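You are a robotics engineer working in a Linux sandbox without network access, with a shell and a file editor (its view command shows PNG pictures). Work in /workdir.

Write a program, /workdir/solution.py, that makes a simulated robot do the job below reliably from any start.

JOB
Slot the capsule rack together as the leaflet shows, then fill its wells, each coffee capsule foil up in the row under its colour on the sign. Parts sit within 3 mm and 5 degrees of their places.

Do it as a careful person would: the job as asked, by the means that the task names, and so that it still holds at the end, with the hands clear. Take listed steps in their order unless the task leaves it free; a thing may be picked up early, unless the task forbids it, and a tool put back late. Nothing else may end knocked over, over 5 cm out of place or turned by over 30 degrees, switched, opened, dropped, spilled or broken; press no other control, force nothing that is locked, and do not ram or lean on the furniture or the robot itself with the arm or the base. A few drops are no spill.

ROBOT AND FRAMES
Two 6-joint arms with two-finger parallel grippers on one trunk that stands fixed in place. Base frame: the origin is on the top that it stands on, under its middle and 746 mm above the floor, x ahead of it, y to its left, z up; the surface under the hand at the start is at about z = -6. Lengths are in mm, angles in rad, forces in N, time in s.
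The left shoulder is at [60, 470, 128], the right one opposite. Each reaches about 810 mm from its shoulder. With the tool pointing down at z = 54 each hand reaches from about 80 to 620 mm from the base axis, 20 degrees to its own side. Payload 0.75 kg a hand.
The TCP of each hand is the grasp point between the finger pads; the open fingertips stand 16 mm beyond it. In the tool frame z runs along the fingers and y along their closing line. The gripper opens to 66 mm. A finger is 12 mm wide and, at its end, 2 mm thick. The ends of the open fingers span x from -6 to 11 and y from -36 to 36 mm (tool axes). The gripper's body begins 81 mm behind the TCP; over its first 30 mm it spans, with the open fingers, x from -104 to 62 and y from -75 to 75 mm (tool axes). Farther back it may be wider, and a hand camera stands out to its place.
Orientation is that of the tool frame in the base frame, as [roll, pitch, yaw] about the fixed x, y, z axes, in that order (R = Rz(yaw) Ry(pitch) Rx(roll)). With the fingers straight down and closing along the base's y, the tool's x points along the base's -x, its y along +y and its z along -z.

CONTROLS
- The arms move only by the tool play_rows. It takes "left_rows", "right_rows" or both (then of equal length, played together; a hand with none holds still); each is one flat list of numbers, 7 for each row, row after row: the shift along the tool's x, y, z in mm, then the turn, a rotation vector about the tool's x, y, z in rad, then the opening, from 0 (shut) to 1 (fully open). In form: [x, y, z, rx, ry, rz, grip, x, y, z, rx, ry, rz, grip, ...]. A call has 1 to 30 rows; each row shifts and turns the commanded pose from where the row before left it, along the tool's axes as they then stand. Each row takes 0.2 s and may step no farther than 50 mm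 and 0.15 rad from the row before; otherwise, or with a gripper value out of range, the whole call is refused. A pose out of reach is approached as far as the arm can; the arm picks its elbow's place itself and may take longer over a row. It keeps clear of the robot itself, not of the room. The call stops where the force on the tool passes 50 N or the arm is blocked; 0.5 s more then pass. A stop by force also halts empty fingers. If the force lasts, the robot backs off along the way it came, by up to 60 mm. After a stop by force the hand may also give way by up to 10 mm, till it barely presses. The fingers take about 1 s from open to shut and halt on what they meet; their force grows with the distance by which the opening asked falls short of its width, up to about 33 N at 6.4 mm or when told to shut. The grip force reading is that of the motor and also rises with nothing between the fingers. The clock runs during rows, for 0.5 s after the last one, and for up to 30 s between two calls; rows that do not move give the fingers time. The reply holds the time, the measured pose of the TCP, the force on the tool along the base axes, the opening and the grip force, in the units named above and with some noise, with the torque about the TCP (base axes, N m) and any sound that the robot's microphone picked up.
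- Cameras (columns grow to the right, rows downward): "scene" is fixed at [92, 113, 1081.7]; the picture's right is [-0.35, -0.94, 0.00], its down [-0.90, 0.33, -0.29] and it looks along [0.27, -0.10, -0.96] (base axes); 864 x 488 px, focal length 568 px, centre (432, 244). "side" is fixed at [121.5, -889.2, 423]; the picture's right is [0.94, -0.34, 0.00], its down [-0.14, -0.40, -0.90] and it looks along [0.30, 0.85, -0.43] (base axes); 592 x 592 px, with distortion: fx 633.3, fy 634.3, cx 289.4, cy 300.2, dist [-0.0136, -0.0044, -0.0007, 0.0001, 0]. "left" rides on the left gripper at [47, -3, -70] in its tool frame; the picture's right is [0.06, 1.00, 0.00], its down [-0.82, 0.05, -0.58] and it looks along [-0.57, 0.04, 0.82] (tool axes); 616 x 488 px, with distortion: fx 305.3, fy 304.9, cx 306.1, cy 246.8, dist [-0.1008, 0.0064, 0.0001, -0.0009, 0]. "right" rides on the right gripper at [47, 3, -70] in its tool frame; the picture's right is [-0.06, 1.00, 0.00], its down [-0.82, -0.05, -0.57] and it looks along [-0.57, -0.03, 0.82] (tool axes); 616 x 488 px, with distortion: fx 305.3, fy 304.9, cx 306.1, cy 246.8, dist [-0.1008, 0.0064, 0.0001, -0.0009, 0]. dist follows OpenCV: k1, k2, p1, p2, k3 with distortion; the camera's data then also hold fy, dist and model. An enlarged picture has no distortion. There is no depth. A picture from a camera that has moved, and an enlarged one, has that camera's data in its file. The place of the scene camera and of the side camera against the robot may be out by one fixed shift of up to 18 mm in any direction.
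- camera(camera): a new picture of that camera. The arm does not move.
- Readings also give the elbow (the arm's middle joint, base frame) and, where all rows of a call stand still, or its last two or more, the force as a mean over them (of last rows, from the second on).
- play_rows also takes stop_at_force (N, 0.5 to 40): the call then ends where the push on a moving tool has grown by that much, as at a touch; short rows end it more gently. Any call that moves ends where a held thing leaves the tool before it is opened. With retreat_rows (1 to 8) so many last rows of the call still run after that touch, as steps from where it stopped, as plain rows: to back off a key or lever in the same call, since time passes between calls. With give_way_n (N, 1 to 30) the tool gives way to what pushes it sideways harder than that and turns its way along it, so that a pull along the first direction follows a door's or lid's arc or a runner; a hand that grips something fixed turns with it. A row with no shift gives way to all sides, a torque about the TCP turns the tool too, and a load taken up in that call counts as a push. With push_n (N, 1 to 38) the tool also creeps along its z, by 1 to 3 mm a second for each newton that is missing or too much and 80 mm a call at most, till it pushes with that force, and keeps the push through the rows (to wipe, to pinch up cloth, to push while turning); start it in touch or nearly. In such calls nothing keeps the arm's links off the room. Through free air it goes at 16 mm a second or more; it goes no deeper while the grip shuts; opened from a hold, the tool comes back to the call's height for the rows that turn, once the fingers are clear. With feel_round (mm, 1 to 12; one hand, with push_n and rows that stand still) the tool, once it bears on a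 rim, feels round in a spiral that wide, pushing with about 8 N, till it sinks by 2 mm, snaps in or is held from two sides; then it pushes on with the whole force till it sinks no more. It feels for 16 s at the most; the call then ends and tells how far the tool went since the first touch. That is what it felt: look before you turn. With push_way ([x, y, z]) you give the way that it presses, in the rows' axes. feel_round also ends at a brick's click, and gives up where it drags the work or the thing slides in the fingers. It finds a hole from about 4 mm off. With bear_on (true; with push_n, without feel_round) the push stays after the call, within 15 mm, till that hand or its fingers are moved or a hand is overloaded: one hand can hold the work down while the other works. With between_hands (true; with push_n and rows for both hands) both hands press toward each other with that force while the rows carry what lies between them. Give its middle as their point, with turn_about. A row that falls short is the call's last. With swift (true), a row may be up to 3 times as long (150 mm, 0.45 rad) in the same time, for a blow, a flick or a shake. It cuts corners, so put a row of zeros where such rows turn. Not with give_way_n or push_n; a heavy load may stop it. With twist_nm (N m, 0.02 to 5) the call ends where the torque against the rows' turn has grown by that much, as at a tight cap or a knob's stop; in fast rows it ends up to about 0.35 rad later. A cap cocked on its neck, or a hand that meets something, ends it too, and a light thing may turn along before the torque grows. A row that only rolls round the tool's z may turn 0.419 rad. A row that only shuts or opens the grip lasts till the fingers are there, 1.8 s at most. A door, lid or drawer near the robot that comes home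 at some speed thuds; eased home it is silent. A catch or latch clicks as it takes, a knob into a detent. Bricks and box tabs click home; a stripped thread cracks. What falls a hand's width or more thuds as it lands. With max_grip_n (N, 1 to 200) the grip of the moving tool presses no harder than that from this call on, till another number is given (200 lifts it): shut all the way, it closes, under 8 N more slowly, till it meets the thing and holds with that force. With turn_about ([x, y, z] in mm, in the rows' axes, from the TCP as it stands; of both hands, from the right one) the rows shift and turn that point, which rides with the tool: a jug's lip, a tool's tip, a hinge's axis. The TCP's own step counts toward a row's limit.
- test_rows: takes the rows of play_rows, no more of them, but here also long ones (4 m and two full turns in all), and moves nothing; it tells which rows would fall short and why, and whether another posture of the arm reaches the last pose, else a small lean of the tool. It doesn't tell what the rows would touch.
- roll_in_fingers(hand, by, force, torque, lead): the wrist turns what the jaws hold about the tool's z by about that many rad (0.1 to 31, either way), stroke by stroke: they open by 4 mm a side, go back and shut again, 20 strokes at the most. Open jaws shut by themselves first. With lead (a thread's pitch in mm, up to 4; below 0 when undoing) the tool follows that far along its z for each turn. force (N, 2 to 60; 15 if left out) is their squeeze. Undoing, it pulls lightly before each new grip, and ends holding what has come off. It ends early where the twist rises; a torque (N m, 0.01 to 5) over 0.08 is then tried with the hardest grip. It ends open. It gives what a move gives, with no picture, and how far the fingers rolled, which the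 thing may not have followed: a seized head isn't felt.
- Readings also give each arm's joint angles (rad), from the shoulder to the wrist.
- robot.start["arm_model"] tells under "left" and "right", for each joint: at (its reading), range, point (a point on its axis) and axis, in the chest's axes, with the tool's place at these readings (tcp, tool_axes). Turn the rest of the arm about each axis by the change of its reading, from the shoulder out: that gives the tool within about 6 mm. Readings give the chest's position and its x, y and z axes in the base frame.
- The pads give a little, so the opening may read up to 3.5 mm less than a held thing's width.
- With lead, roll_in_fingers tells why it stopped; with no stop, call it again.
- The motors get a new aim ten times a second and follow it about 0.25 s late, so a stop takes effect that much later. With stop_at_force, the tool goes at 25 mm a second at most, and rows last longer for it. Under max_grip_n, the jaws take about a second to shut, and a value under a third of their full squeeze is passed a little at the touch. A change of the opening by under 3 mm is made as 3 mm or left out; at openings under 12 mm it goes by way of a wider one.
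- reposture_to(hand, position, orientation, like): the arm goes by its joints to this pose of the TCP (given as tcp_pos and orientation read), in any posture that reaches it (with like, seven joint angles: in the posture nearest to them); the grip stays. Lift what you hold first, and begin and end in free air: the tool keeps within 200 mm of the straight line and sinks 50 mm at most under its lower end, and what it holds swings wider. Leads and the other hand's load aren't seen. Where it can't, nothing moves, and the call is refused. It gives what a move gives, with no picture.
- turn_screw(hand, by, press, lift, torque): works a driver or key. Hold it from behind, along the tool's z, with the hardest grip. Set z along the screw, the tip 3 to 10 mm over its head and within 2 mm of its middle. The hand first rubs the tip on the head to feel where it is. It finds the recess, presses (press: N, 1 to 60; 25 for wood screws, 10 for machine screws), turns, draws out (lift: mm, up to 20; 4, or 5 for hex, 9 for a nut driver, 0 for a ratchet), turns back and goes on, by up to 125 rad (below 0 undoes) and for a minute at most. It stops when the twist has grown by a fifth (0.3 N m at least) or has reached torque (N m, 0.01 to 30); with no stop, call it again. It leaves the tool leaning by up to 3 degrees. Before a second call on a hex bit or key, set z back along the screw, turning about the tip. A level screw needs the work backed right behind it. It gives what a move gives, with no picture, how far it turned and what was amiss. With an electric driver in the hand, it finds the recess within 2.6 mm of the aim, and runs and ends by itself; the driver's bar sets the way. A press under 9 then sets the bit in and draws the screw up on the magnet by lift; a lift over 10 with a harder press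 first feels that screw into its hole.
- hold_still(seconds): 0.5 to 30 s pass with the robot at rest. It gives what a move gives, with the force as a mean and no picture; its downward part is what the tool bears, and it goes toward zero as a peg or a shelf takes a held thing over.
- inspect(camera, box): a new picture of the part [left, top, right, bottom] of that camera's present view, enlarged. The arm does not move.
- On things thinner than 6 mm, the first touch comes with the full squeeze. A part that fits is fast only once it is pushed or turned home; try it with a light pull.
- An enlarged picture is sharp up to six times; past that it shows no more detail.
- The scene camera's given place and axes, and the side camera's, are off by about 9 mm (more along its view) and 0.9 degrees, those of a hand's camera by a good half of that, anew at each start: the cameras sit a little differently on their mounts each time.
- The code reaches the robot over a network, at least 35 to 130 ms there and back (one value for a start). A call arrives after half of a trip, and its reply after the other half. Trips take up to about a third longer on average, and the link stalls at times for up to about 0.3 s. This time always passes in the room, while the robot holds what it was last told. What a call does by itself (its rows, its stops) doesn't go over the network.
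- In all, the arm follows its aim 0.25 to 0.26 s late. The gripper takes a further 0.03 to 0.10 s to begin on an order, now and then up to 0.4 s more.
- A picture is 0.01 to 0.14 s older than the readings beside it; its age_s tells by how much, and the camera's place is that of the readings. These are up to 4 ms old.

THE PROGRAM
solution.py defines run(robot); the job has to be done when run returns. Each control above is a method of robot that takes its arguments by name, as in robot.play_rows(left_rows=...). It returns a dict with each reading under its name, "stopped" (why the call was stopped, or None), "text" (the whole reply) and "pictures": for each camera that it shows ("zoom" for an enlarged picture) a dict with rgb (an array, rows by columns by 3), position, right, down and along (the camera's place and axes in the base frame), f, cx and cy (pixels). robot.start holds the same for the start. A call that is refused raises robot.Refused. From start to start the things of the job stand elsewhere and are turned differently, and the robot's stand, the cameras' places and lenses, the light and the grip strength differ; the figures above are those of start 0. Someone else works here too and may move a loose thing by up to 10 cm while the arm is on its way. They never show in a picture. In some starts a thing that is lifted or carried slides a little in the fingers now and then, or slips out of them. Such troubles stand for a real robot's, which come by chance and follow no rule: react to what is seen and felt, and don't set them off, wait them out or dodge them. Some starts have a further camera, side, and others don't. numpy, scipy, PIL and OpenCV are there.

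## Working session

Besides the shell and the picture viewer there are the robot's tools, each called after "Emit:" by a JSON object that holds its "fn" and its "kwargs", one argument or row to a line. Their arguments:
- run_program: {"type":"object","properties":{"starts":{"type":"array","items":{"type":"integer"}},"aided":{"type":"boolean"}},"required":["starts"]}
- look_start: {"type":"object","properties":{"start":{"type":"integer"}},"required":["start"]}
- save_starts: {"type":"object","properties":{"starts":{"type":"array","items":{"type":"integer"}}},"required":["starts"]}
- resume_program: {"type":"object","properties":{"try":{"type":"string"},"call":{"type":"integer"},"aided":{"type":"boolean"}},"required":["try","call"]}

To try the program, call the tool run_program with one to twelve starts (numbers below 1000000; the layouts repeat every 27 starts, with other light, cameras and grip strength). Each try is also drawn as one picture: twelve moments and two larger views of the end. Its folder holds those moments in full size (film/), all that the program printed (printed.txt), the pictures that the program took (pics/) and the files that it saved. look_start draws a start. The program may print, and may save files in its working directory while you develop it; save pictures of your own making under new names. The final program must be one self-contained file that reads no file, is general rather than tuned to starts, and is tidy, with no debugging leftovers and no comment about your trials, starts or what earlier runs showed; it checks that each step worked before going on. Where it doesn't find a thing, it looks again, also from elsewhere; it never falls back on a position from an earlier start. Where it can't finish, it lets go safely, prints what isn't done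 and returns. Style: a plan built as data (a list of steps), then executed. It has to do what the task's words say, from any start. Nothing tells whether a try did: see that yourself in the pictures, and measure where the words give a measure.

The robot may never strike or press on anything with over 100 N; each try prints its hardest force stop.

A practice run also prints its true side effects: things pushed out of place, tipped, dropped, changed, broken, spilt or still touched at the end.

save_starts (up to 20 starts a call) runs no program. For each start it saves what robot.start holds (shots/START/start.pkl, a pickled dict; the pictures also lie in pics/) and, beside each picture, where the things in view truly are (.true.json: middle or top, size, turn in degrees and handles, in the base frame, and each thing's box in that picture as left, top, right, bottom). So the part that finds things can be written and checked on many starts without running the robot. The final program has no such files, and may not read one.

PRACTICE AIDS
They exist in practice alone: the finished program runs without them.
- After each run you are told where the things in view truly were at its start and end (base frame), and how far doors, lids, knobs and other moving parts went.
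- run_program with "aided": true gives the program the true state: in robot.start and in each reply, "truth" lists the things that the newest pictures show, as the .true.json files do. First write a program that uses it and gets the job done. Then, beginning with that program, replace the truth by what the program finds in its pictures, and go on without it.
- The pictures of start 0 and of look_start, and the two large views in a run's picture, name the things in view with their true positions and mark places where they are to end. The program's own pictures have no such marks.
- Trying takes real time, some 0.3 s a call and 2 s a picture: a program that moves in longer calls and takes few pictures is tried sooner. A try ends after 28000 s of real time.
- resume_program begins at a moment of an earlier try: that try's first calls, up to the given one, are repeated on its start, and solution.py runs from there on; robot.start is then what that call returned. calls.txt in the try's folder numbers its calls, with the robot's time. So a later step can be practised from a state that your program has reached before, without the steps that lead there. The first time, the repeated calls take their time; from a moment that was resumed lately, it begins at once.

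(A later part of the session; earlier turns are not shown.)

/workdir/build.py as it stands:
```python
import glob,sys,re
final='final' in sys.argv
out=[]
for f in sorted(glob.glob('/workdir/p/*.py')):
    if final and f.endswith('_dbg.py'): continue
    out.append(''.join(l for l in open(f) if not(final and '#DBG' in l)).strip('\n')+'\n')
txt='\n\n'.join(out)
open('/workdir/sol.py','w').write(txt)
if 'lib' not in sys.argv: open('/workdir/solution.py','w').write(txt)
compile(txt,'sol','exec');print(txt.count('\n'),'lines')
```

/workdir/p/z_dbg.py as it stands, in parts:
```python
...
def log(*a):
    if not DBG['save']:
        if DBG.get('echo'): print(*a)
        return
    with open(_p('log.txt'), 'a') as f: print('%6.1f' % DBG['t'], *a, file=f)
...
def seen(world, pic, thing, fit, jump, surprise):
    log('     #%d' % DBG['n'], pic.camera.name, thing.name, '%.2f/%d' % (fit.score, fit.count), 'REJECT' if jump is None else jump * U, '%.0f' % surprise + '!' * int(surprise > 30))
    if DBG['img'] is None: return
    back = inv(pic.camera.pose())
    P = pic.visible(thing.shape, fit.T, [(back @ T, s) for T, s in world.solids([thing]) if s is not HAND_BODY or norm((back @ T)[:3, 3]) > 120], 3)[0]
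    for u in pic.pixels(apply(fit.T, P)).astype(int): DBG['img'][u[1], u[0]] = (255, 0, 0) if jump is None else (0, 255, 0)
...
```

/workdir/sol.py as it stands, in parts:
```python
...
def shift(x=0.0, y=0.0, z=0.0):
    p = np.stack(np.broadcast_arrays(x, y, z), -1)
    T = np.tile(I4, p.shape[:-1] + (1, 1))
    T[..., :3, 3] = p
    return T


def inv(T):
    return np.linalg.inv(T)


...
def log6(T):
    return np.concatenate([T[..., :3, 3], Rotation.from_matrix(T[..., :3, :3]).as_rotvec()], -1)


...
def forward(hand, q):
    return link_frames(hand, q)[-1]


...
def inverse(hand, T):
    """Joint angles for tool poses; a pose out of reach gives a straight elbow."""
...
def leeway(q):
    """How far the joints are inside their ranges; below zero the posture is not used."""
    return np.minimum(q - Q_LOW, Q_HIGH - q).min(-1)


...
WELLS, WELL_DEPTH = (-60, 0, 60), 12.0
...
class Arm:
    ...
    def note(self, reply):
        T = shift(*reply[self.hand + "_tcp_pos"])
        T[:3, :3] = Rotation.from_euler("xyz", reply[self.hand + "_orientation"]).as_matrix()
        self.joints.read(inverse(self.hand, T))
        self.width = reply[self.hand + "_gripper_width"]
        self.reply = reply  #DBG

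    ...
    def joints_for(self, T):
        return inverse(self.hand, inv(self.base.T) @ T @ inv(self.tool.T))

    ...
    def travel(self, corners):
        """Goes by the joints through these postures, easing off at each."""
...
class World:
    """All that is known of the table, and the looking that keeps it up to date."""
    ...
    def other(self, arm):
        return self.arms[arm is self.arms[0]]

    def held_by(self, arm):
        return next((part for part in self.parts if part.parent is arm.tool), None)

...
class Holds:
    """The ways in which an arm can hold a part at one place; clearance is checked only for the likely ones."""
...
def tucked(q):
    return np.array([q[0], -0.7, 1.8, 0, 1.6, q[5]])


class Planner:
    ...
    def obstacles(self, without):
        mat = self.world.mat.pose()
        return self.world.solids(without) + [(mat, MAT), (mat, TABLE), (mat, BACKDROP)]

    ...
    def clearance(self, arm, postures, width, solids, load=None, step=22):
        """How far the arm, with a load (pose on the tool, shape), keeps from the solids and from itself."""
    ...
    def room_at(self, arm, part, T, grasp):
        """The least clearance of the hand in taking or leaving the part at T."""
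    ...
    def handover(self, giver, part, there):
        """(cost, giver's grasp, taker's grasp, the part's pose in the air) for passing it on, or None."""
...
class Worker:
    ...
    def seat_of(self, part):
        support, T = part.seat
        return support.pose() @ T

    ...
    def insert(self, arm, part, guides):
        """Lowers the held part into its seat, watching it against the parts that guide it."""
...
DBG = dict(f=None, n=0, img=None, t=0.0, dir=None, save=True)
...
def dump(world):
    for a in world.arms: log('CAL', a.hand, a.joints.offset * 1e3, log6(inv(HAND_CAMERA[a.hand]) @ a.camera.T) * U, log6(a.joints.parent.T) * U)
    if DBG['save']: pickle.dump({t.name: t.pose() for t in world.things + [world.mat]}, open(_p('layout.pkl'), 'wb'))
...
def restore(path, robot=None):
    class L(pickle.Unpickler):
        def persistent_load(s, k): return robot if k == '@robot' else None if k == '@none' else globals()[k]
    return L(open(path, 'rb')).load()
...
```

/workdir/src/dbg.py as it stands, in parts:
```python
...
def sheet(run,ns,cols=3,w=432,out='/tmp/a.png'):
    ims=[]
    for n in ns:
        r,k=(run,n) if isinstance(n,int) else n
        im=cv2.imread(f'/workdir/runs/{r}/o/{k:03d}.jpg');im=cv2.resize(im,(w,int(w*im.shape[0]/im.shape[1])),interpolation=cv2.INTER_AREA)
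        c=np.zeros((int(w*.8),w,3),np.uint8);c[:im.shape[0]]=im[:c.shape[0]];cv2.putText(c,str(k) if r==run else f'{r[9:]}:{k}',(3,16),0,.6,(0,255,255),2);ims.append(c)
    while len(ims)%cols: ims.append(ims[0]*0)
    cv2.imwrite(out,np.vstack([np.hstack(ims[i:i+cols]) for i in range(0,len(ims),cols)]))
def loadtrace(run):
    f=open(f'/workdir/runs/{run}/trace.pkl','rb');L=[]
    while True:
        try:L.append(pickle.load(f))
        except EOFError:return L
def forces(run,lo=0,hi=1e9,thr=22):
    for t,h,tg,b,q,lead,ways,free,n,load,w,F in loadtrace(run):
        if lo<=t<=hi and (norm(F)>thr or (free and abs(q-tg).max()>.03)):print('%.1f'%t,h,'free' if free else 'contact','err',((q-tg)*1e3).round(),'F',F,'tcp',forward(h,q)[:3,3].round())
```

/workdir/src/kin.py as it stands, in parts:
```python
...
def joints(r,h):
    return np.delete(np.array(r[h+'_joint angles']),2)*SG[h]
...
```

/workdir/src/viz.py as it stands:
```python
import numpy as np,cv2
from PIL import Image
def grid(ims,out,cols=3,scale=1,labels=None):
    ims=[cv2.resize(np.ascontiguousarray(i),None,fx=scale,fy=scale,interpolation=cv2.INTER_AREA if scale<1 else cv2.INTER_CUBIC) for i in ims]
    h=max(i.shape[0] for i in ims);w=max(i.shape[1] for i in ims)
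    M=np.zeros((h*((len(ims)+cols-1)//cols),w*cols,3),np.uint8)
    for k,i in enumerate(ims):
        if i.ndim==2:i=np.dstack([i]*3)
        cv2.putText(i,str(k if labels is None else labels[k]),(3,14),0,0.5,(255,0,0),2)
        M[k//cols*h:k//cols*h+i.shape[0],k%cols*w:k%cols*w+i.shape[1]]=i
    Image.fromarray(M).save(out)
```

View /tmp/a.png

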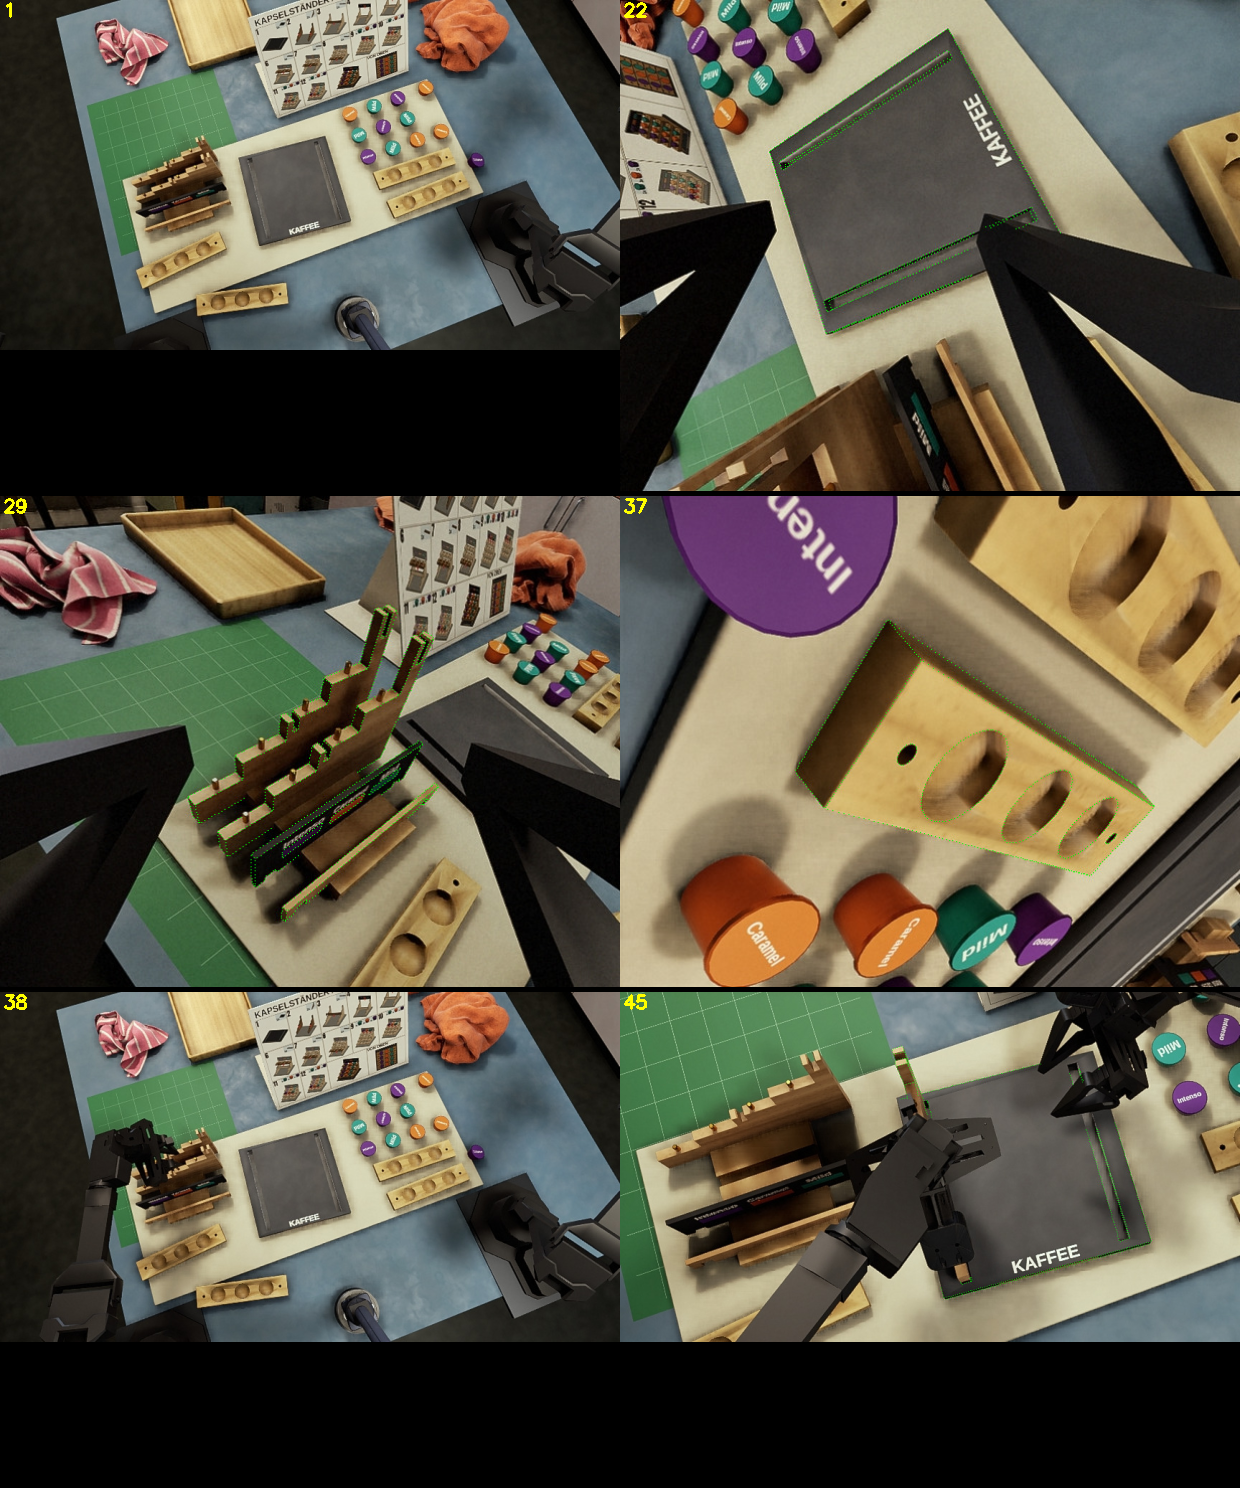

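```bash
cd /workdir && cat > lg <<'E'
#!/bin/bash
# lg run t0 t1 [all]
awk -v a=$2 -v b=$3 '$1>=a && $1<=b' /workdir/runs/$1/log.txt | { if [ -z "$4" ]; then grep -v "     #.*[0-9]$" ; else cat; fi; } | sed 's/ +- .*//; s/  */ /g; s/\[ /[/; s/ \]/]/; s/capsule/c/g' | cut -c1-150
E
chmod +x lg; sed -i "s/'REJECT' if jump is None else jump \* U, '%.0f' % surprise + '!' \* int(surprise > 30))/*(['REJECT'] if jump is None else [jump * U, '%.0f' % surprise + '!' * int(surprise > 30)]))/" p/z_dbg.py
grep -n "=====\|TROUBLE" runs/011_start3/log.txt | tail -11 | cut -c1-90; ./lg 011_start3 345 392 all | head -70
```

```text
229: 274.7 ===== 6_0 sign cpu 14 calls 205
372: 342.4 ===== 7_0 top shelf cpu 17 calls 281
407: 377.0 TROUBLE the shelf 3 isn't where it should be
408: 377.0 ===== 7_1 top shelf cpu 18 calls 304
441: 422.2 TROUBLE the right arm did not get where it was sent
442: 422.2 ===== 7_2 top shelf cpu 20 calls 331
450: 444.8 TROUBLE there is no clear way for the right arm
451: 444.8 ===== 7_3 top shelf cpu 21 calls 345
459: 444.8 TROUBLE there is no clear way for the right arm
460: 444.8 ===== 7_4 top shelf cpu 22 calls 353
468: 444.8 TROUBLE there is no clear way for the right arm
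 352.2 present {'shelf 4': [72, 69], 'purple c 2': [81, 64], 'purple c 4': [85], 'orange c 4': [], 'teal c 1': [], 'teal c 3': [84]}
 352.2 #141 right shelf 3 0.68/185 [0.1 -0.5 0.8 -0.8 1.1 -0.7] 1
 353.5 #142 right shelf 3 0.64/179 [0.2 0.2 -0.3 -0.5 -0.4 -0.2] 1
 353.5 steer 0 [-0.5 0.4 -0.8 -5.5 -0.8 -0.4]
 355.5 steer 1 [0.2 0.3 0.3 -3.6 2.7 1.7]
 355.5 grip 0 -> 21.6 32.8 None
 358.8 #143 right shelf 3 0.45/179 [0.5 -0.7 0.5 -48.3 0.9 2.1] 3
 358.8 in hand [30. -11.1 14.7 441.3 445.2 -1521.2] 21.6
 358.8 INSERT right shelf 3
 367.5 #144 right shelf 3 0.59/177 [0. -0.1 0.2 5.7 -1.6 -2.9] 0
 367.5 in hand [30. -10.8 14.6 434.8 442.4 -1519.8] 21.6
 372.5 #145 right shelf 3 0.58/176 [-0. -0. 0. -2.7 -0.3 0.1] 0
 372.5 #146 scene foot 0.74/130 [-0. -0.1 -0.1 -0.6 0.2 -0.2] 0
 372.5 #146 scene side 1 0.87/66 [-0. -0. -0. -1.3 1.1 -1.1] 0
 372.5 #146 scene side 2 0.93/35 [0.3 0.2 -0. 0.4 -0.7 -0.9] 2
 372.5 #146 scene shelf 3 0.57/184 [-0.4 -0.2 -0.3 -0.8 1. -1.4] 1
 372.5 #147 left foot 0.79/127 [-1. 1.1 -0.1 1.6 1.7 2.4] 3
 372.5 #147 left side 1 0.86/150 [0.1 -0.2 0.5 -0.9 1.6 -1.6] 2
 372.5 #147 left side 2 0.80/129 [0.2 0. 0.2 -0.7 -1.5 -0.7] 1
 372.5 #147 left shelf 3 0.71/131 [0.1 -0.2 0.4 39.5 -2.8 0.2] 35!
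 372.5 off [0.5 -0.2 119.7 43.7 7.8 1.2]
 377.0 #148 right side 1 0.29/24 REJECT 0
 377.0 #148 right side 2 0.45/53 [0.2 0.9 -0.5 -1.2 1.7 2.1] 4
 377.0 #148 right shelf 3 0.12/174 REJECT 0
 377.0 #149 scene foot 0.76/140 [0. -0.2 0. 0.3 0. -1.5] 1
 377.0 #149 scene side 1 0.81/86 [-0.1 0.5 -0.1 -4.4 0.5 1.8] 6
 377.0 #149 scene side 2 0.74/42 [0.3 0.6 -0.3 -2.4 -0.6 2.7] 8
 377.0 #149 scene shelf 3 0.40/177 REJECT 0
 377.0 #150 left foot 0.77/139 [-0.2 -0.4 0. -1.5 0.7 0.2] 1
 377.0 #150 left side 1 0.69/130 [0.2 -0.1 -0.4 -3.8 4.2 1.8] 5
 377.0 #150 left side 2 0.80/86 [0.1 -0.1 0. -0.3 -2.1 -0.8] 1
 377.0 #150 left shelf 3 0.20/177 REJECT 0
 377.0 off [-0.6 -1.9 15.9 -0.2 0.7 4.7]
 377.0 TROUBLE the shelf 3 isn't where it should be
 377.0 ===== 7_1 top shelf cpu 18 calls 304
```

```bash
cd /workdir && cat > sh <<'E'
#!/usr/bin/env python
import sys;sys.path.insert(0,'/workdir/src')
from dbg import *
a=sys.argv;ns=[int(x) if ':' not in x else (x.split(':')[0],int(x.split(':')[1])) for x in a[2:]]
sheet(a[1],ns,*((2,620) if len(ns)<=4 else (3,432)))
E
chmod +x sh; ./sh 011_start3 141 143 144 147 148 150; ./lg 011_start3 378 445 | head -30; python -c "
import sys;sys.path.insert(0,'src')
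from dbg import *
forces('011_start3')"
```

```text
 396.4 present {'foot': [71], 'rail': [91], 'sign': [74], 'side 1': [90], 'side 2': [86], 'shelf 1': [93], 'shelf 2': [76], 'shelf 3': [47], 'shelf 4'
 396.4 INSERT right shelf 3
 405.5 in hand [30.4 -4.5 12.6 277.8 335. -1544.1] 21.6
 414.7 off [3.6 2.3 120. 143.4 -28.3 -9.9]
 419.1 #163 scene shelf 3 0.83/158 [0.6 7.7 -6.3 613.5 -4.5 -6.2] 5022!
 419.1 #164 left side 2 0.82/87 [1.1 -0.4 1.1 -2.5 6.1 4.4] 35!
 419.1 off [-1.5 7.8 19.7 639.3 7. 3.8]
 422.2 TROUBLE the right arm did not get where it was sent
 422.2 ===== 7_2 top shelf cpu 20 calls 331
 444.8 present {'foot': [73], 'rail': [92], 'sign': [75], 'side 1': [87], 'side 2': [85], 'shelf 1': [93], 'shelf 2': [75], 'shelf 3': [83], 'shelf 4'
 444.8 PUT right shelf 3 [127.6 -9.5 -0.8]
 444.8 TROUBLE there is no clear way for the right arm
 444.8 ===== 7_3 top shelf cpu 21 calls 345
 444.8 present {'foot': [74], 'rail': [91], 'sign': [74], 'side 1': [88], 'side 2': [86], 'shelf 1': [92], 'shelf 2': [76], 'shelf 3': [85], 'shelf 4'
 444.8 PUT right shelf 3 [127.6 -9.5 -0.8]
 444.8 TROUBLE there is no clear way for the right arm
 444.8 ===== 7_4 top shelf cpu 22 calls 353
 444.8 present {'foot': [74], 'rail': [91], 'sign': [74], 'side 1': [88], 'side 2': [88], 'shelf 1': [93], 'shelf 2': [76], 'shelf 3': [84], 'shelf 4'
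 444.8 PUT right shelf 3 [127.7 -9.5 -0.8]
 444.8 TROUBLE there is no clear way for the right arm
422.2 right free err [ -7. -96. 174.  -6. -84. -28.] F [-7.3, -8.0, 1.7] tcp [394. -19. 147.]
```

View /tmp/a.png

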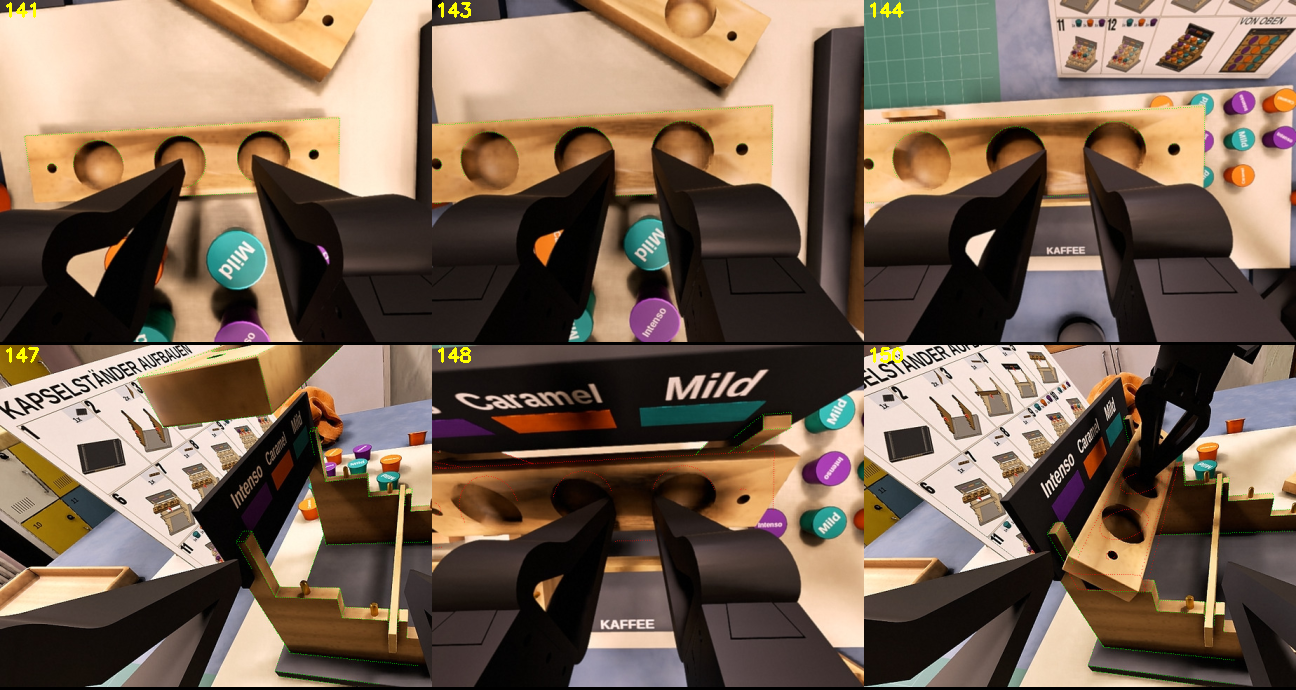

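```bash
cd /workdir && for s in 5 9 12; do ./lg 011_start$s 110 300 | grep -B7 -m1 TROUBLE | grep -v steer; done; cat > t23.py <<'E'
import sys;sys.path.insert(0,'src')
from dbg import *
DBG['save']=False
for run,k in(('011_start5','4_1'),('011_start9','3_1'),('011_start12','3_1')):
    wk=restore(f'runs/{run}/s/{k}.pkl')[0];pl=wk.planner;arm=wk.arms[0];part=wk.current;seat=wk.seat_of(part)
    h=Holds(pl,arm,part,seat);print(run,h.cost,arm.joints_for(seat@h.grasps[0,0]),arm.joints_for(shift(z=35)@seat@h.grasps[0,0]),pl.room_at(arm,part,seat,h.grasps[0,0]))
    t=Holds(pl,wk.arms[1],part,seat);print(np.isfinite(t.cost).sum(),pl.handover(arm,part,seat))
for run in('011_start3','011_start20'):
    wk,(arm,goal)=restore(f'runs/{run}/s/noway.pkl');pl=wk.planner;part=wk.world.held_by(arm);load=part and (part.T,part.shape)
    print(run,arm.hand,arm.q,goal,leeway(goal),pl.clearance(arm,np.array([arm.q,goal,tucked(goal),tucked(arm.q)]),arm.width,pl.obstacles([arm,part]),load),wk.world.other(arm).q)
    print(pl.clearance(arm,np.linspace(tucked(goal),goal,12),arm.width,pl.obstacles([arm,part]),load))
E
python t23.py
```

```text
 170.8 ===== 4_0 right side cpu 10 calls 116
 170.8 PICK left side 2 [11.9 0. -9.6 -1327.7 0. 2847.2] at [526. 321.4 91.8]
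 191.5 present {}
 197.8 grip 0 -> 11.5 26.5 None
 201.6 in hand [11.2 0.1 -10.1 1308.2 1.1 -2852.3] 11.5
 201.6 TROUBLE no way was found to bring the side 2 to its place
 125.2 ===== 3_0 left side cpu 7 calls 64
 125.2 PICK left side 2 [11.8 0. -8.5 -813.1 0. 3034.5] at [542.3 407.8 87.1]
 130.1 present {}
 134.7 grip 0 -> 11.5 22.9 None
 138.2 in hand [12.2 0.2 -9.2 805.8 -25. -3030.3] 11.5
 138.2 TROUBLE no way was found to bring the side 2 to its place
 112.2 ===== 3_0 left side cpu 7 calls 62
 112.2 PICK left side 2 [50.1 0. 15.2 0. -872.7 0.] at [578.1 334.6 91.4]
 118.7 present {}
 122.1 grip 0 -> 11.6 27.3 None
 125.7 in hand [46.7 0.7 20.5 -16.7 -1182.4 -5.5] 11.6
 125.7 TROUBLE no way was found to bring the side 2 to its place
011_start5 [[inf]] [-1.31  1.25  0.2   0.87  1.63  1.69] [-1.31  1.19  0.2   0.87  1.67  1.73] 0.0
93 None
011_start9 [[1.06]] [-0.53  0.97  0.61 -0.45  1.3  -2.1 ] [-0.53  0.99  0.45 -0.44  1.43 -2.16] 0.0
0 None
011_start12 [[0.29]] [-0.47  0.94  0.88 -1.25  1.14  1.66] [-0.47  0.9   0.83 -1.21  1.17  1.57] -2.717253527425669
10 None
011_start3 right [-0.91 -0.7   1.79  0.    1.61 -0.  ] [ 1.29  0.31  1.5   0.27  1.37 -1.92] 0.7285030292553567 [45.   14.72 45.   45.  ] [ 0.9  -0.71  1.8  -0.    1.6  -0.01]
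[45.   45.   45.   45.   45.   45.   45.   45.   45.   36.14 18.39 14.72]
011_start20 left [-1.3   0.53  1.44 -0.35  1.28  1.94] [-1.48  0.43  1.61  0.39  1.02 -1.43] 0.7224869129995137 [14.31 30.   45.   45.  ] [-0.9  -0.69  1.8  -0.    1.6   0.01]
[45.   45.   45.   45.   45.   45.   45.   45.   36.6  32.95 33.1  30.  ]
```

```bash
cd /workdir && ./lg 011_start2 120 900 | grep -v "steer\|grip\|present\|in hand" | awk '/off/{o=$0;next} {if(o&&($2=="dip"||$2=="AGAIN"||$2=="TROUBLE"))print o;o="";print}' | cut -c1-110 | head -120
```

```text
 135.7 CAL left [-21.2 -2. -2.7 29.1 -19.1 30.4] [0.9 -0.4 0.9 -6.3 0.5 0.9] [-1. -0.4 -0.1 -0.8 3.2 0.]
 135.7 CAL right [-30.2 -11.4 -0.9 53. 49. 4.2] [-4.4 -2.9 -2.7 -6.5 5. 4.4] [-0.2 -0.9 1.1 0. 8.6 0.]
 135.7 ===== 3_0 left side cpu 17 calls 71
 135.7 PICK left side 1 [26. 0. -8. -545.5 0. 3093.9] at [525.7 339.9 88.4]
 148.0 INSERT left side 1
 170.5 off [0.3 -0.4 12.8 -1. -0.8 1.]
 172.2 dip [-0.1 0. 8.3 3.6 4.8 1.2]
 173.4 down [-0.4 -0.3 -0. 0.5 1.1 0.4]
 178.5 ===== 4_0 right side cpu 19 calls 109
 178.5 PICK left side 2 [11.8 0. -9.1 -1074.5 0. 2952.1] at [571.5 338.9 88.4]
 204.0 INSERT left side 2
 236.5 off [0.1 -1.3 16.8 1.5 -9.9 -0.8]
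 238.1 dip [-0.1 -0.9 11.2 4.4 -7.8 3.1]
 239.5 down [0.5 -2.8 10.2 -14.3 -8.3 1.1]
 239.5 off [0.1 -2.7 10.4 -16. 0.6 2.]
 239.5 AGAIN
 253.6 off [1.3 -0.6 16.2 -1.2 8. 5.2]
 255.2 dip [0.9 -0.1 10.4 4.9 10.9 2.3]
 256.7 down [0.4 -0.7 7.9 -3.2 -6.7 -4.3]
 256.7 off [0.6 -0.1 8.1 5.8 -10. -1.9]
 256.7 AGAIN
 271.0 off [1.5 -2.4 17.4 -13.9 -2.9 -0.5]
 272.6 dip [1.7 -2.8 12.2 -10.1 -1.3 -0.6]
 274.0 down [1.4 -2.8 9.9 -15.3 -6.2 -5.9]
 274.0 off [1.1 -2.5 10.4 -16.1 -0.1 -2.3]
 274.0 AGAIN
 279.4 off [0.8 -0.7 14.7 0.6 0.8 2.3]
 281.0 dip [0.6 -0.5 12.3 4.4 3.5 0.3]
 284.7 down [0.9 -0.3 0.4 -0.9 -4.9 -0.9]
 289.3 ===== 5_0 rail cpu 23 calls 242
 289.3 PICK left rail [4.2 0. 16.9 0. 174.5 0.] at [440.1 343.1 22.7]
 311.8 INSERT left rail
 329.7 #142 right foot 0.80/245 [0.7 5. 4. 22.2 -12. -0.3] 533!
 329.7 #142 right side 1 0.83/98 [-5.3 0.1 -2.6 30.5 15.6 6.9] 259!
 329.7 #142 right side 2 0.78/131 [-5.1 -0.1 -4.2 8.9 17.3 -1.2] 45!
 335.4 #145 right foot 0.80/267 [1.1 -5.9 1.4 -15.4 -23.8 -3.] 292!
 335.4 #145 right side 1 0.86/90 [4.8 -0.4 0.7 15.5 -5.2 5.9] 76!
 335.4 off [0.2 -5.9 35.6 -10.7 4.9 1.4]
 337.3 dip [0.8 -5.8 28.2 -5. -4.2 1.]
 342.5 down [0.2 -1.1 0.5 -3.4 2.1 2.7]
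 342.5 #149 right foot 0.73/240 [0.9 -7.4 2. -14.3 -24.6 -0.2] 486!
 342.5 #149 right side 1 0.90/83 [6.4 -0.9 0.6 12.7 -3.8 5.3] 137!
 342.5 off [0.1 -3.1 0.1 1. -4.9 2.]
 342.5 AGAIN
 346.1 #152 scene side 1 0.84/132 [-2.7 0.6 -1.5 -16.4 6.4 -7.7] 63!
 347.9 #156 right foot 0.77/253 [0.7 2.7 1.6 -2.5 -17.9 -1.7] 143!
 347.9 #156 right side 1 0.83/96 [-4.9 -0.1 0.4 3.1 -11.2 -6.1] 39!
 347.9 #156 right side 2 0.78/130 [-6.1 -0.3 -0.5 8.2 2.5 1.8] 40!
 350.3 off [0.1 -4.6 36.4 -15.9 3.3 -1.]
 352.1 dip [0.8 -3.7 24.6 -3.9 -8.3 -1.2]
 357.1 down [-0.1 0.5 0.7 -5.5 7.6 -3.]
 361.4 ===== 6_0 sign cpu 27 calls 313
 361.4 PICK left sign [-25.1 0. 20.4 -1327.7 0. 2847.2] at [482.2 341.7 39.]
 381.8 INSERT left sign
 400.7 off [-0. -0.6 37.2 -4.3 4.4 -0.]
 402.4 dip [-1.1 -1.2 28. -20.2 13.4 -3.1]
 406.4 down [-0.8 -0.7 0.5 -5.1 2.6 -4.5]
 411.1 ===== 7_0 top shelf cpu 29 calls 358
 411.1 PICK left shelf 2 [30. 6.3 18.2 -410.4 -410.4 -1531.6] at [ 214.9 -129.1 2.9]
 427.9 TROUBLE the shelf 2 isn't where it was
 427.9 ===== 7_1 top shelf cpu 30 calls 366
 440.8 no shelf 2 at [135. -135. 7.8] 0.41 200
 440.8 PICK right shelf 2 [30. -2.5 16.5 -0. -0. -1570.8] at [ 124.8 -158.9 -0.5]
 455.2 PUT right shelf 2 [191.6 10.4 -0.3]
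 469.5 #208 right shelf 2 0.72/310 [7. -0.3 -0.5 5.2 -5.3 2.3] 44!
 469.5 PICK left shelf 2 [-30. -6.3 18.2 410.4 -410.4 1531.6] at [191. 3.5 -0.7]
 497.1 INSERT left shelf 2
 510.4 off [0.2 -1.5 16.5 1.3 -0.6 4.7]
 510.4 TROUBLE the shelf 2 isn't where it should be
 510.4 ===== 7_2 top shelf cpu 33 calls 422
 528.9 INSERT left shelf 2
 546.9 off [1.5 0.1 15.3 -0.6 1.6 0.7]
 546.9 TROUBLE the shelf 2 isn't where it should be
 546.9 ===== 7_3 top shelf cpu 35 calls 443
 566.2 INSERT left shelf 2
 595.5 off [-0.8 -0.2 15.5 28.3 -1.8 4.6]
 597.4 dip [-1.2 0.1 14.1 28.5 0.6 3.9]
 598.6 down [0.3 -1.8 12.3 14.8 -3.2 -4.9]
 598.6 off [0.5 4.3 17.7 704.8 -0.5 0.5]
 598.6 AGAIN
 602.3 #256 left foot 0.75/42 [-2.4 0. -6.5 -4.5 3.8 4.9] 96!
 602.3 #258 right shelf 2 0.76/177 [-1.1 1.2 -4.3 5.6 12.1 7.2] 142!
 605.6 #259 left foot 0.76/52 [-0. -0. -2.1 -7.5 19. -5.2] 62!
 605.6 #259 left side 2 0.66/45 [5.8 -3. 4.4 13.8 -2.2 2.3] 474!
 605.6 #260 scene shelf 2 0.77/365 [1.5 3.5 -2.3 14.4 30.9 3.3] 186!
 605.6 #261 right foot 0.83/93 [1.6 -0.8 2.9 -4.3 -9.7 -4.7] 57!
 605.6 #261 right side 2 0.81/258 [-5. 0.1 -5. 14.7 -5.1 -0.5] 251!
 605.6 off [-28.3 -33.9 -0.5 11. 19. 2.7]
 607.4 TROUBLE the left arm did not get where it was sent
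 607.4 ===== 7_4 top shelf cpu 38 calls 496
 624.8 #263 scene foot 0.70/401 [3.3 6.4 0.2 1. -3.4 -21.2] 197!
 624.8 PUT left shelf 2 [191.6 10.2 -0.4]
 632.2 #268 left shelf 2 0.65/256 [-1.5 -3.8 0.5 -73.3 37.3 -10.7] 47!
 637.4 PICK left shelf 2 [30. 9. 17.7 -546.3 -546.3 -1500.9] at [192.1 14.6 -0.8]
 653.9 INSERT left shelf 2
 675.1 off [-0.2 -0.1 16.1 -10.6 0.9 -0.3]
 676.9 dip [-0.4 0.5 10.4 -2.6 -7.4 -1.5]
 679.3 down [-1.4 0.1 1.5 -4.5 1.2 -2.7]
 683.2 ===== 8_0 second shelf cpu 41 calls 557
 683.2 PICK right shelf 1 [30. -10.7 15.7 410.4 410.4 -1531.6] at [ 346.5 -268.9 7.8]
 704.9 INSERT right shelf 1
 734.9 off [1.3 0.4 14.9 32.7 2. -4.2]
 736.6 dip [2. 0. 7.1 27.7 -11.9 -5.4]
 739.0 down [-2. 0.5 1.3 9.3 6.5 1.9]
 739.0 #309 scene side 2 0.69/45 [0.6 1.1 -2.2 -21.6 -16.1 0.4] 140!
 742.9 ===== 9_0 third shelf cpu 43 calls 610
 742.9 PICK left shelf 4 [-30. -2.5 16.5 -0. -0. -1570.8] at [202. 245.8 2.1]
 767.2 INSERT left shelf 4
 778.7 #321 scene foot 0.86/176 [0.6 -0.9 1.9 2.1 -2.1 -1.3] 57!
 778.7 #321 scene side 2 0.81/51 [1.1 -0.8 -1.7 21.7 -16.4 -1.6] 107!
 785.8 off [0.4 0.4 18.2 5.8 -0.1 1.2]
 787.5 dip [-0.9 0.2 5.9 -7. 17.8 1.3]
 788.9 down [0.7 1.1 0.4 2.4 0.8 2.6]
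 793.2 ===== 10_0 bottom shelf cpu 45 calls 651
 793.2 PICK left shelf 3 [30. -2.5 16.5 -0. -0. -1570.8] at [265. 409.1 6.8]
 814.3 INSERT left shelf 3
 831.7 #345 left shelf 3 0.72/259 [-0. -1.7 -5.8 -214.2 28.2 13.1] 3455!
 831.7 #346 scene shelf 3 0.67/274 [-0.3 -1.7 4. -373. -32.8 -5.4] 651!
 843.3 #349 scene shelf 3 0.79/402 [0.6 -1.2 -0.7 -103.3 -17.7 -2.2] 141!
 843.3 off [-5. -5. 38.1 -175.1 24.8 2.1]
```

```bash
cd /workdir && python - <<'E'
import cv2,numpy as np
def g(r,n):
    im=cv2.imread(f'runs/{r}/o/{n:03d}.jpg');m=((im[...,1].astype(int)-np.maximum(im[...,0],im[...,2]))>110).astype(np.uint8);im[cv2.dilate(m,np.ones((2,2)))>0]=(0,255,0);return im
a=g('011_start0',2);b=g('011_start2',142);c=g('011_start2',145)
print(a.shape,b.shape)
W=640
ims=[cv2.resize(x,(W,507),interpolation=cv2.INTER_AREA) for x in (a[:,124:740],b,c,g('011_start2',139))]
cv2.imwrite('/tmp/a.png',np.vstack([np.hstack(ims[:2]),np.hstack(ims[2:])]))
E
./lg 011_start2 320 336 all | grep "right\|scene foot"; ./lg 011_start1 560 700 | grep -A22 -m1 "PICK.*purple" | cut -c1-100
```

```text
(488, 864, 3) (488, 616, 3)
 327.4 #138 scene foot 0.75/195 [-0.1 -0. 0. -0.1 0. -0.2] 0
 327.4 #139 right foot 0.63/252 [-0.2 0.8 -0.3 1.6 -1. -0.9] 1
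 327.4 #139 right side 1 0.84/121 [0.1 -0.1 0.1 0.7 0. -0.9] 0
 327.4 #139 right side 2 0.78/130 [0.1 -0.1 0.4 -0.1 0.3 -0.] 1
 327.4 #139 right rail 0.85/188 [0.3 0.2 -0.9 3.5 -11.2 0.4] 8
 329.7 #141 scene foot 0.75/216 [-0.1 -0. 0. -0.2 0.1 -0.1] 0
 329.7 #142 right foot 0.80/245 [0.7 5. 4. 22.2 -12. -0.3] 533!
 329.7 #142 right side 1 0.83/98 [-5.3 0.1 -2.6 30.5 15.6 6.9] 259!
 329.7 #142 right side 2 0.78/131 [-5.1 -0.1 -4.2 8.9 17.3 -1.2] 45!
 329.7 #142 right rail 0.86/203 [-0.4 2.6 -2.6 13.6 -9.6 -2.] 9
 335.4 #144 scene foot 0.76/222 [-0.1 -0.2 -0. -0.4 0.3 -0.1] 0
 335.4 #145 right foot 0.80/267 [1.1 -5.9 1.4 -15.4 -23.8 -3.] 292!
 335.4 #145 right side 1 0.86/90 [4.8 -0.4 0.7 15.5 -5.2 5.9] 76!
 335.4 #145 right side 2 0.74/132 [2.1 -0.8 -0.8 7.6 -2.6 -0.7] 9
 335.4 #145 right rail 0.84/197 [-0.5 -0.7 -0.7 0.1 -4.8 -3.6] 9
 631.5 PICK left purple c 4 [0.9 -0.2 20.8 -22.8 -173.5 -261.1] at [337.2 143.3 129.1]
 641.7 present {}
 643.2 #327 left purple c 4 0.77/117 [3.1 -0.8 -2.8 23.8 -115.1 2.6] 494!
 644.9 steer 2 [-0.5 0.8 0.5 -17. -9. -0.4]
 646.1 steer 0 [-0.4 0.2 0. -3.2 -0.9 -1.3]
 646.1 grip 0 -> 40.6 5.6 None
 654.0 in hand [2.7 -0.7 15.2 -27.3 -180.7 -261.7] 40.6
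 654.0 PUT left purple c 4 [147.9 -13.2 7.4]
 662.3 in hand [2.8 -0.7 15. -25.4 -183.2 -261.6] 40.6
 664.5 grip 51 -> 50.6 0.0 None
 667.7 PICK left purple c 4 [0.6 2.4 20.5 0. -0. 1309.] at [148.1 -15.4 7.2]
 672.5 present {}
 674.6 steer 1 [-0. 0.7 0.8 -15.1 -13.2 -0.9]
 679.1 steer 3 [0.3 0.5 4.7 1.7 -1.1 -0.3]
 679.1 grip 0 -> 41.9 7.8 None
 682.8 in hand [0.9 2.8 26.7 1.2 7.9 1307.3] 41.9
 682.8 INSERT left purple c 4
 688.9 in hand [1. 3.1 25.8 -9.1 25.1 1307.3] 41.9
 688.9 off [-1.1 -0. 120.5 24.7 -2.8 2.3]
 693.3 off [0.8 -1. 15. -1.1 -7.7 -7.5]
 694.3 steer 1 [-0.9 0.5 -0.8 5.6 10.6 -0.7]
 694.3 off [0.9 -0.3 15.6 -0. -4.2 -0.8]
 695.6 dip [0.6 -0. 7.4 -15.7 -16.2 -0.2]
```

View /tmp/a.png

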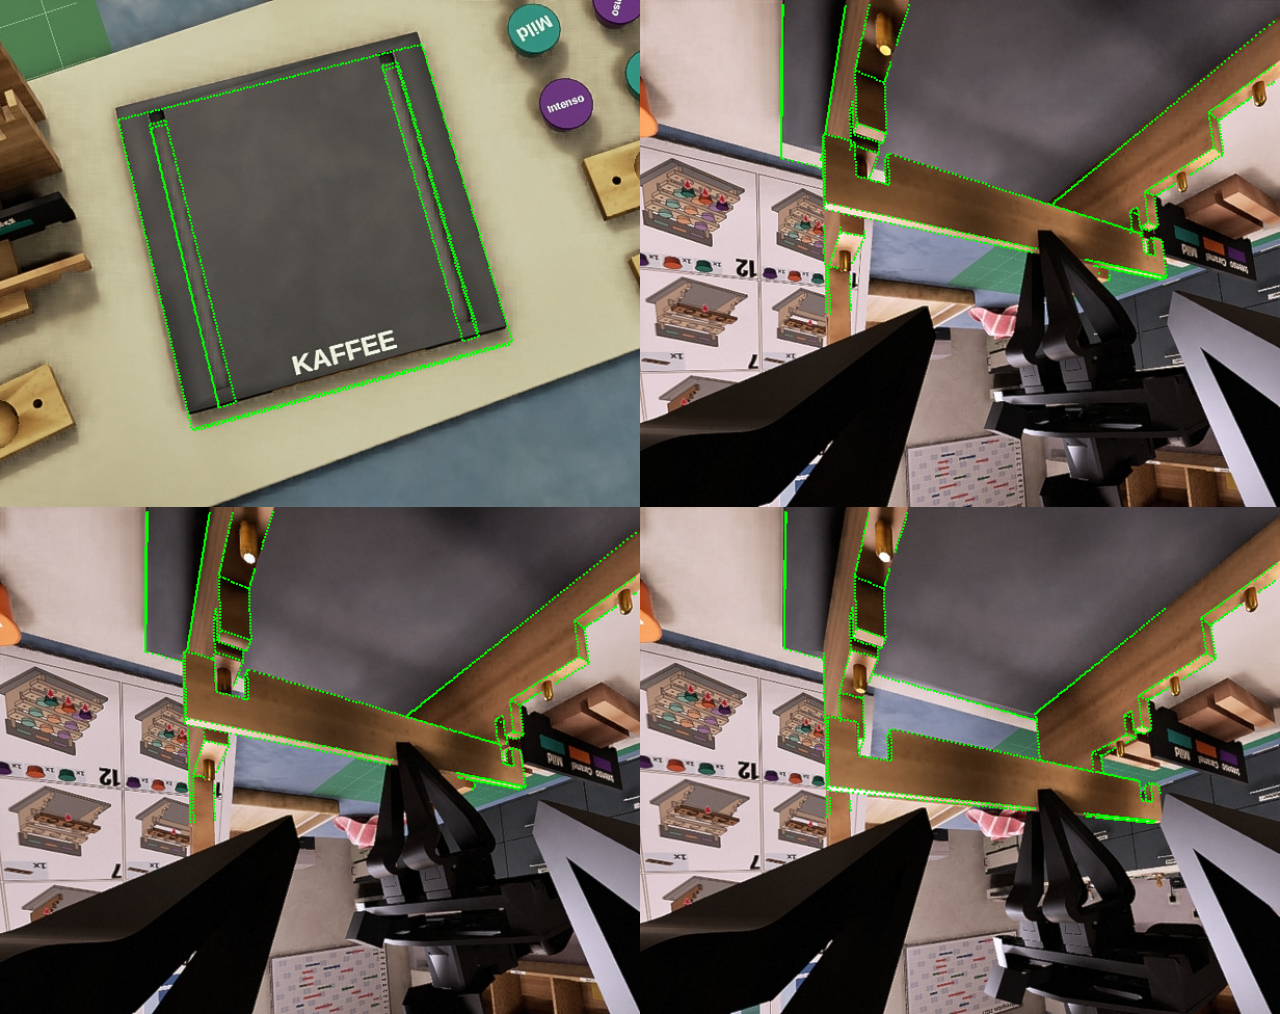

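```bash
cd /workdir
cat > t24.py <<'E'
import sys;sys.path.insert(0,'/workdir/src')
from dbg import *
np.set_printoptions(precision=1)
for t,h,tg,b,q,lead,ways,free,n,load,w,F in loadtrace('011_start2'):
    if 226<t<237 and h=='left':print('%.1f'%t,'want',(tg-b)*1e3,'got',(q-b)*1e3,'lead',lead*1e3,'q2 %.2f'%q[2])
R=[]
for r in glob.glob('runs/011_*'):
    for t,h,tg,b,q,lead,ways,free,n,load,w,F in loadtrace(r[5:]):
        if free and n==1 and abs(tg-b).max()<.05:R.append(np.r_[q[2],(tg-b)*1e3,(q-b)*1e3])
R=np.array(R);print(len(R))
for lo,hi in((0,.6),(.6,.9),(.9,1.4),(1.4,3)):
    S=R[(R[:,0]>lo)&(R[:,0]<=hi)];W=S[:,1:7];G=S[:,7:];m=abs(W)>.02
    print(lo,hi,len(S),'moved: bias',np.array([((G-W)*np.sign(W))[m[:,j],j].mean() for j in range(6)]),'sd',np.array([((G-W)*np.sign(W))[m[:,j],j].std() for j in range(6)]),'idle sd',np.array([G[~m[:,j],j].std() for j in range(6)]))
E
python t24.py
```

```text
226.2 want [  0.9  11.   40.4   6.9 -17.5 -19.7] got [  0.3   7.3  54.5   8.7 -25.4 -27.4] lead [  0.2  -5.  -16.2   7.9   7.    0.5] q2 0.66
227.4 want [ 0.   3.8 -8.4  0.   0.   3.4] got [  0.    5.5 -12.6   3.3   0.9  -0.1] lead [ -1.6  -8.9 -25.3   2.7   6.7   3.6] q2 0.64
228.2 want [0. 0. 3. 0. 0. 0.] got [-2.6  1.5 22.8  4.9 -8.  -7.9] lead [  1.  -31.8 -27.1   1.1  15.5   7.5] q2 0.67
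229.0 want [ 0.  -8.5 -5.   3.3  0.   0. ] got [ -0.4 -17.8  -0.6   9.9  -2.2  -6.5] lead [ -1.2 -43.5 -35.6   2.3   9.7   6.1] q2 0.67
229.8 want [ 0.   7.3  0.  -5.1  0.   3.9] got [ -0.7  14.2 -10.3  -7.3   6.2   3.9] lead [ -0.9 -13.  -12.3   3.5   1.3   1.5] q2 0.65
230.7 want [0.  0.  0.  2.9 0.  4.8] got [ -0.9   4.2 -17.3   0.4   9.2  12.9] lead [ -0.7 -33.   -5.3   9.2  -1.6  -6.6] q2 0.64
231.5 want [0.  1.7 3.1 2.4 0.  0. ] got [ 0.6 -4.5 16.5  4.6 -9.  -8.5] lead [ -2.2  -2.  -26.1   5.3  16.6   5.9] q2 0.65
232.4 want [ 0.  -0.2  0.   0.   0.   0. ] got [  0.    3.8 -30.6  -4.2  12.7   5.8] lead [ -1.6 -52.4   4.4   8.9  -5.2  -8.4] q2 0.62
233.2 want [ 0.   4.9 11.7  0.   0.   4.4] got [-0.3 20.1 -7.8  2.8  5.6 -0.4] lead [ -1.3 -22.3   2.5   1.9   2.    4. ] q2 0.62
234.1 want [  0.  -10.6  10.5  -3.5   0.    9.1] got [-0.1 -3.2  5.5 -2.7  1.9  4.8] lead [ -1.5 -59.7  -7.3   1.6   5.6   5.1] q2 0.62
234.9 want [ 0.  -4.6  0.   0.   0.   6.9] got [ -0.3  -0.1 -11.3  -0.7   6.4  11.9] lead [ -1.3 -59.1  -9.6   5.1   1.1  -3.2] q2 0.61
235.7 want [0.  0.  2.4 0.  0.  0. ] got [  0.1  -0.1  20.    4.1  -7.7 -12.5] lead [ -1.7 -34.2 -28.7   0.3  15.2  11.4] q2 0.63
236.5 want [ 0.  -6.8 -4.5 -3.4  0.   5.2] got [ -0.1 -12.2   1.3  -4.8  -3.    3.6] lead [ -1.5 -50.3 -40.    3.5  10.6   2.2] q2 0.63
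416
0 0.6 8 moved: bias [  nan  -5.   -7.5   1.  -15.3   0.4] sd [ nan  5.1 19.4  0.   0.   7. ] idle sd [ 0.7  2.3 14.4  1.4  9.   4.9]
0.6 0.9 171 moved: bias [-3.3 -2.8 -0.2 -0.4 -0.2  0.6] sd [ 3.9 11.1  8.5  3.1  5.8  4. ] idle sd [0.6 1.5 7.1 2.  4.5 3.4]
0.9 1.4 123 moved: bias [-1.  -1.5 -0.6 -0.5  0.1  0.3] sd [1.8 4.7 6.1 3.1 5.2 4.2] idle sd [0.5 1.4 3.3 1.4 3.7 1.7]
1.4 3 114 moved: bias [-1.5 -0.3  2.4 -0.4 -0.2  0.2] sd [2.4 2.9 5.  3.1 3.8 4. ] idle sd [0.7 0.7 1.1 2.1 2.  3.4]/workdir/t24.py:13: RuntimeWarning: Mean of empty slice.
  print(lo,hi,len(S),'moved: bias',np.array([((G-W)*np.sign(W))[m[:,j],j].mean() for j in range(6)]),'sd',np.array([((G-W)*np.sign(W))[m[:,j],j].std() for j in range(6)]),'idle sd',np.array([G[~m[:,j],j].std() for j in range(6)]))
numpy/_core/_methods.py:144: RuntimeWarning: invalid value encountered in scalar divide
  ret = ret.dtype.type(ret / rcount)
numpy/_core/_methods.py:222: RuntimeWarning: Degrees of freedom <= 0 for slice
  ret = _var(a, axis=axis, dtype=dtype, out=out, ddof=ddof,
numpy/_core/_methods.py:180: RuntimeWarning: invalid value encountered in divide
  arrmean = um.true_divide(arrmean, div, out=arrmean,
numpy/_core/_methods.py:214: RuntimeWarning: invalid value encountered in scalar divide
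  ret = ret.dtype.type(ret / rcount)
```

```bash
cd /workdir && python build.py lib && cp sol.py solution.py && cat >> solution.py <<'E'

def run(robot):
    w=World(robot);arm=w.arms[0];h='left'
    q0=np.array([-.5,.75,.58,0,1.3,0.]);arm.travel([q0-(0,.3,0,0,0,0),q0]);OUT=[]
    c0=inverse(h,arm.command);c0[2]-=.006
    def rec(tag,c):
        OUT.append((tag,c.copy(),arm.joints.reading.copy(),np.array(arm.reply['left_joint angles']),arm.reply['time'],arm.reply['left_force']))
    def rows(tag,c,n=1,z=0):
        R=[]
        for q in np.linspace(inverse(h,arm.command),c,n+1)[1:]:
            T=forward(h,q);R+=[*log6(inv(arm.command)@T).round(9).tolist(),1.];arm.command=T
        arm.note(robot.play_rows(left_rows=R+[0,0,0,0,0,0,1.]*z));rec(tag,c)
    def rep(tag,c):
        T=arm.command=forward(h,c)
        arm.note(robot.reposture_to(hand=h,position=T[:3,3].tolist(),orientation=Rotation.from_matrix(T[:3,:3]).as_euler('xyz').tolist()));rec(tag,c)
    e=np.eye(6)
    for k in range(8):rows('zero',c0)
    for k in range(8):rows('tiny',c0+e[5]*1e-4*(k%2))
    for k in range(8):rows('roll',c0+e[5]*2e-2*(k%2))
    for k in range(8):rows('sh1',c0-e[1]*.04*(1-k%2))
    for k in range(8):rows('sh8',c0-e[1]*.04*(1-k%2),8)
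    for k in range(8):rows('sh1z',c0-e[1]*.04*(1-k%2),1,4)
    for k in range(6):rep('rep0',c0)
    for k in range(8):rep('repsh',c0-e[1]*.04*(1-k%2))
    for j in(0,2,4):
        for k in list(range(10))+list(range(8,-1,-1)):rep('rep%d'%j+'s',c0+e[j]*.002*k*(1+(j==2)))
    pickle.dump(OUT,open('out.pkl','wb'))
E
```

```text
1868 lines
```

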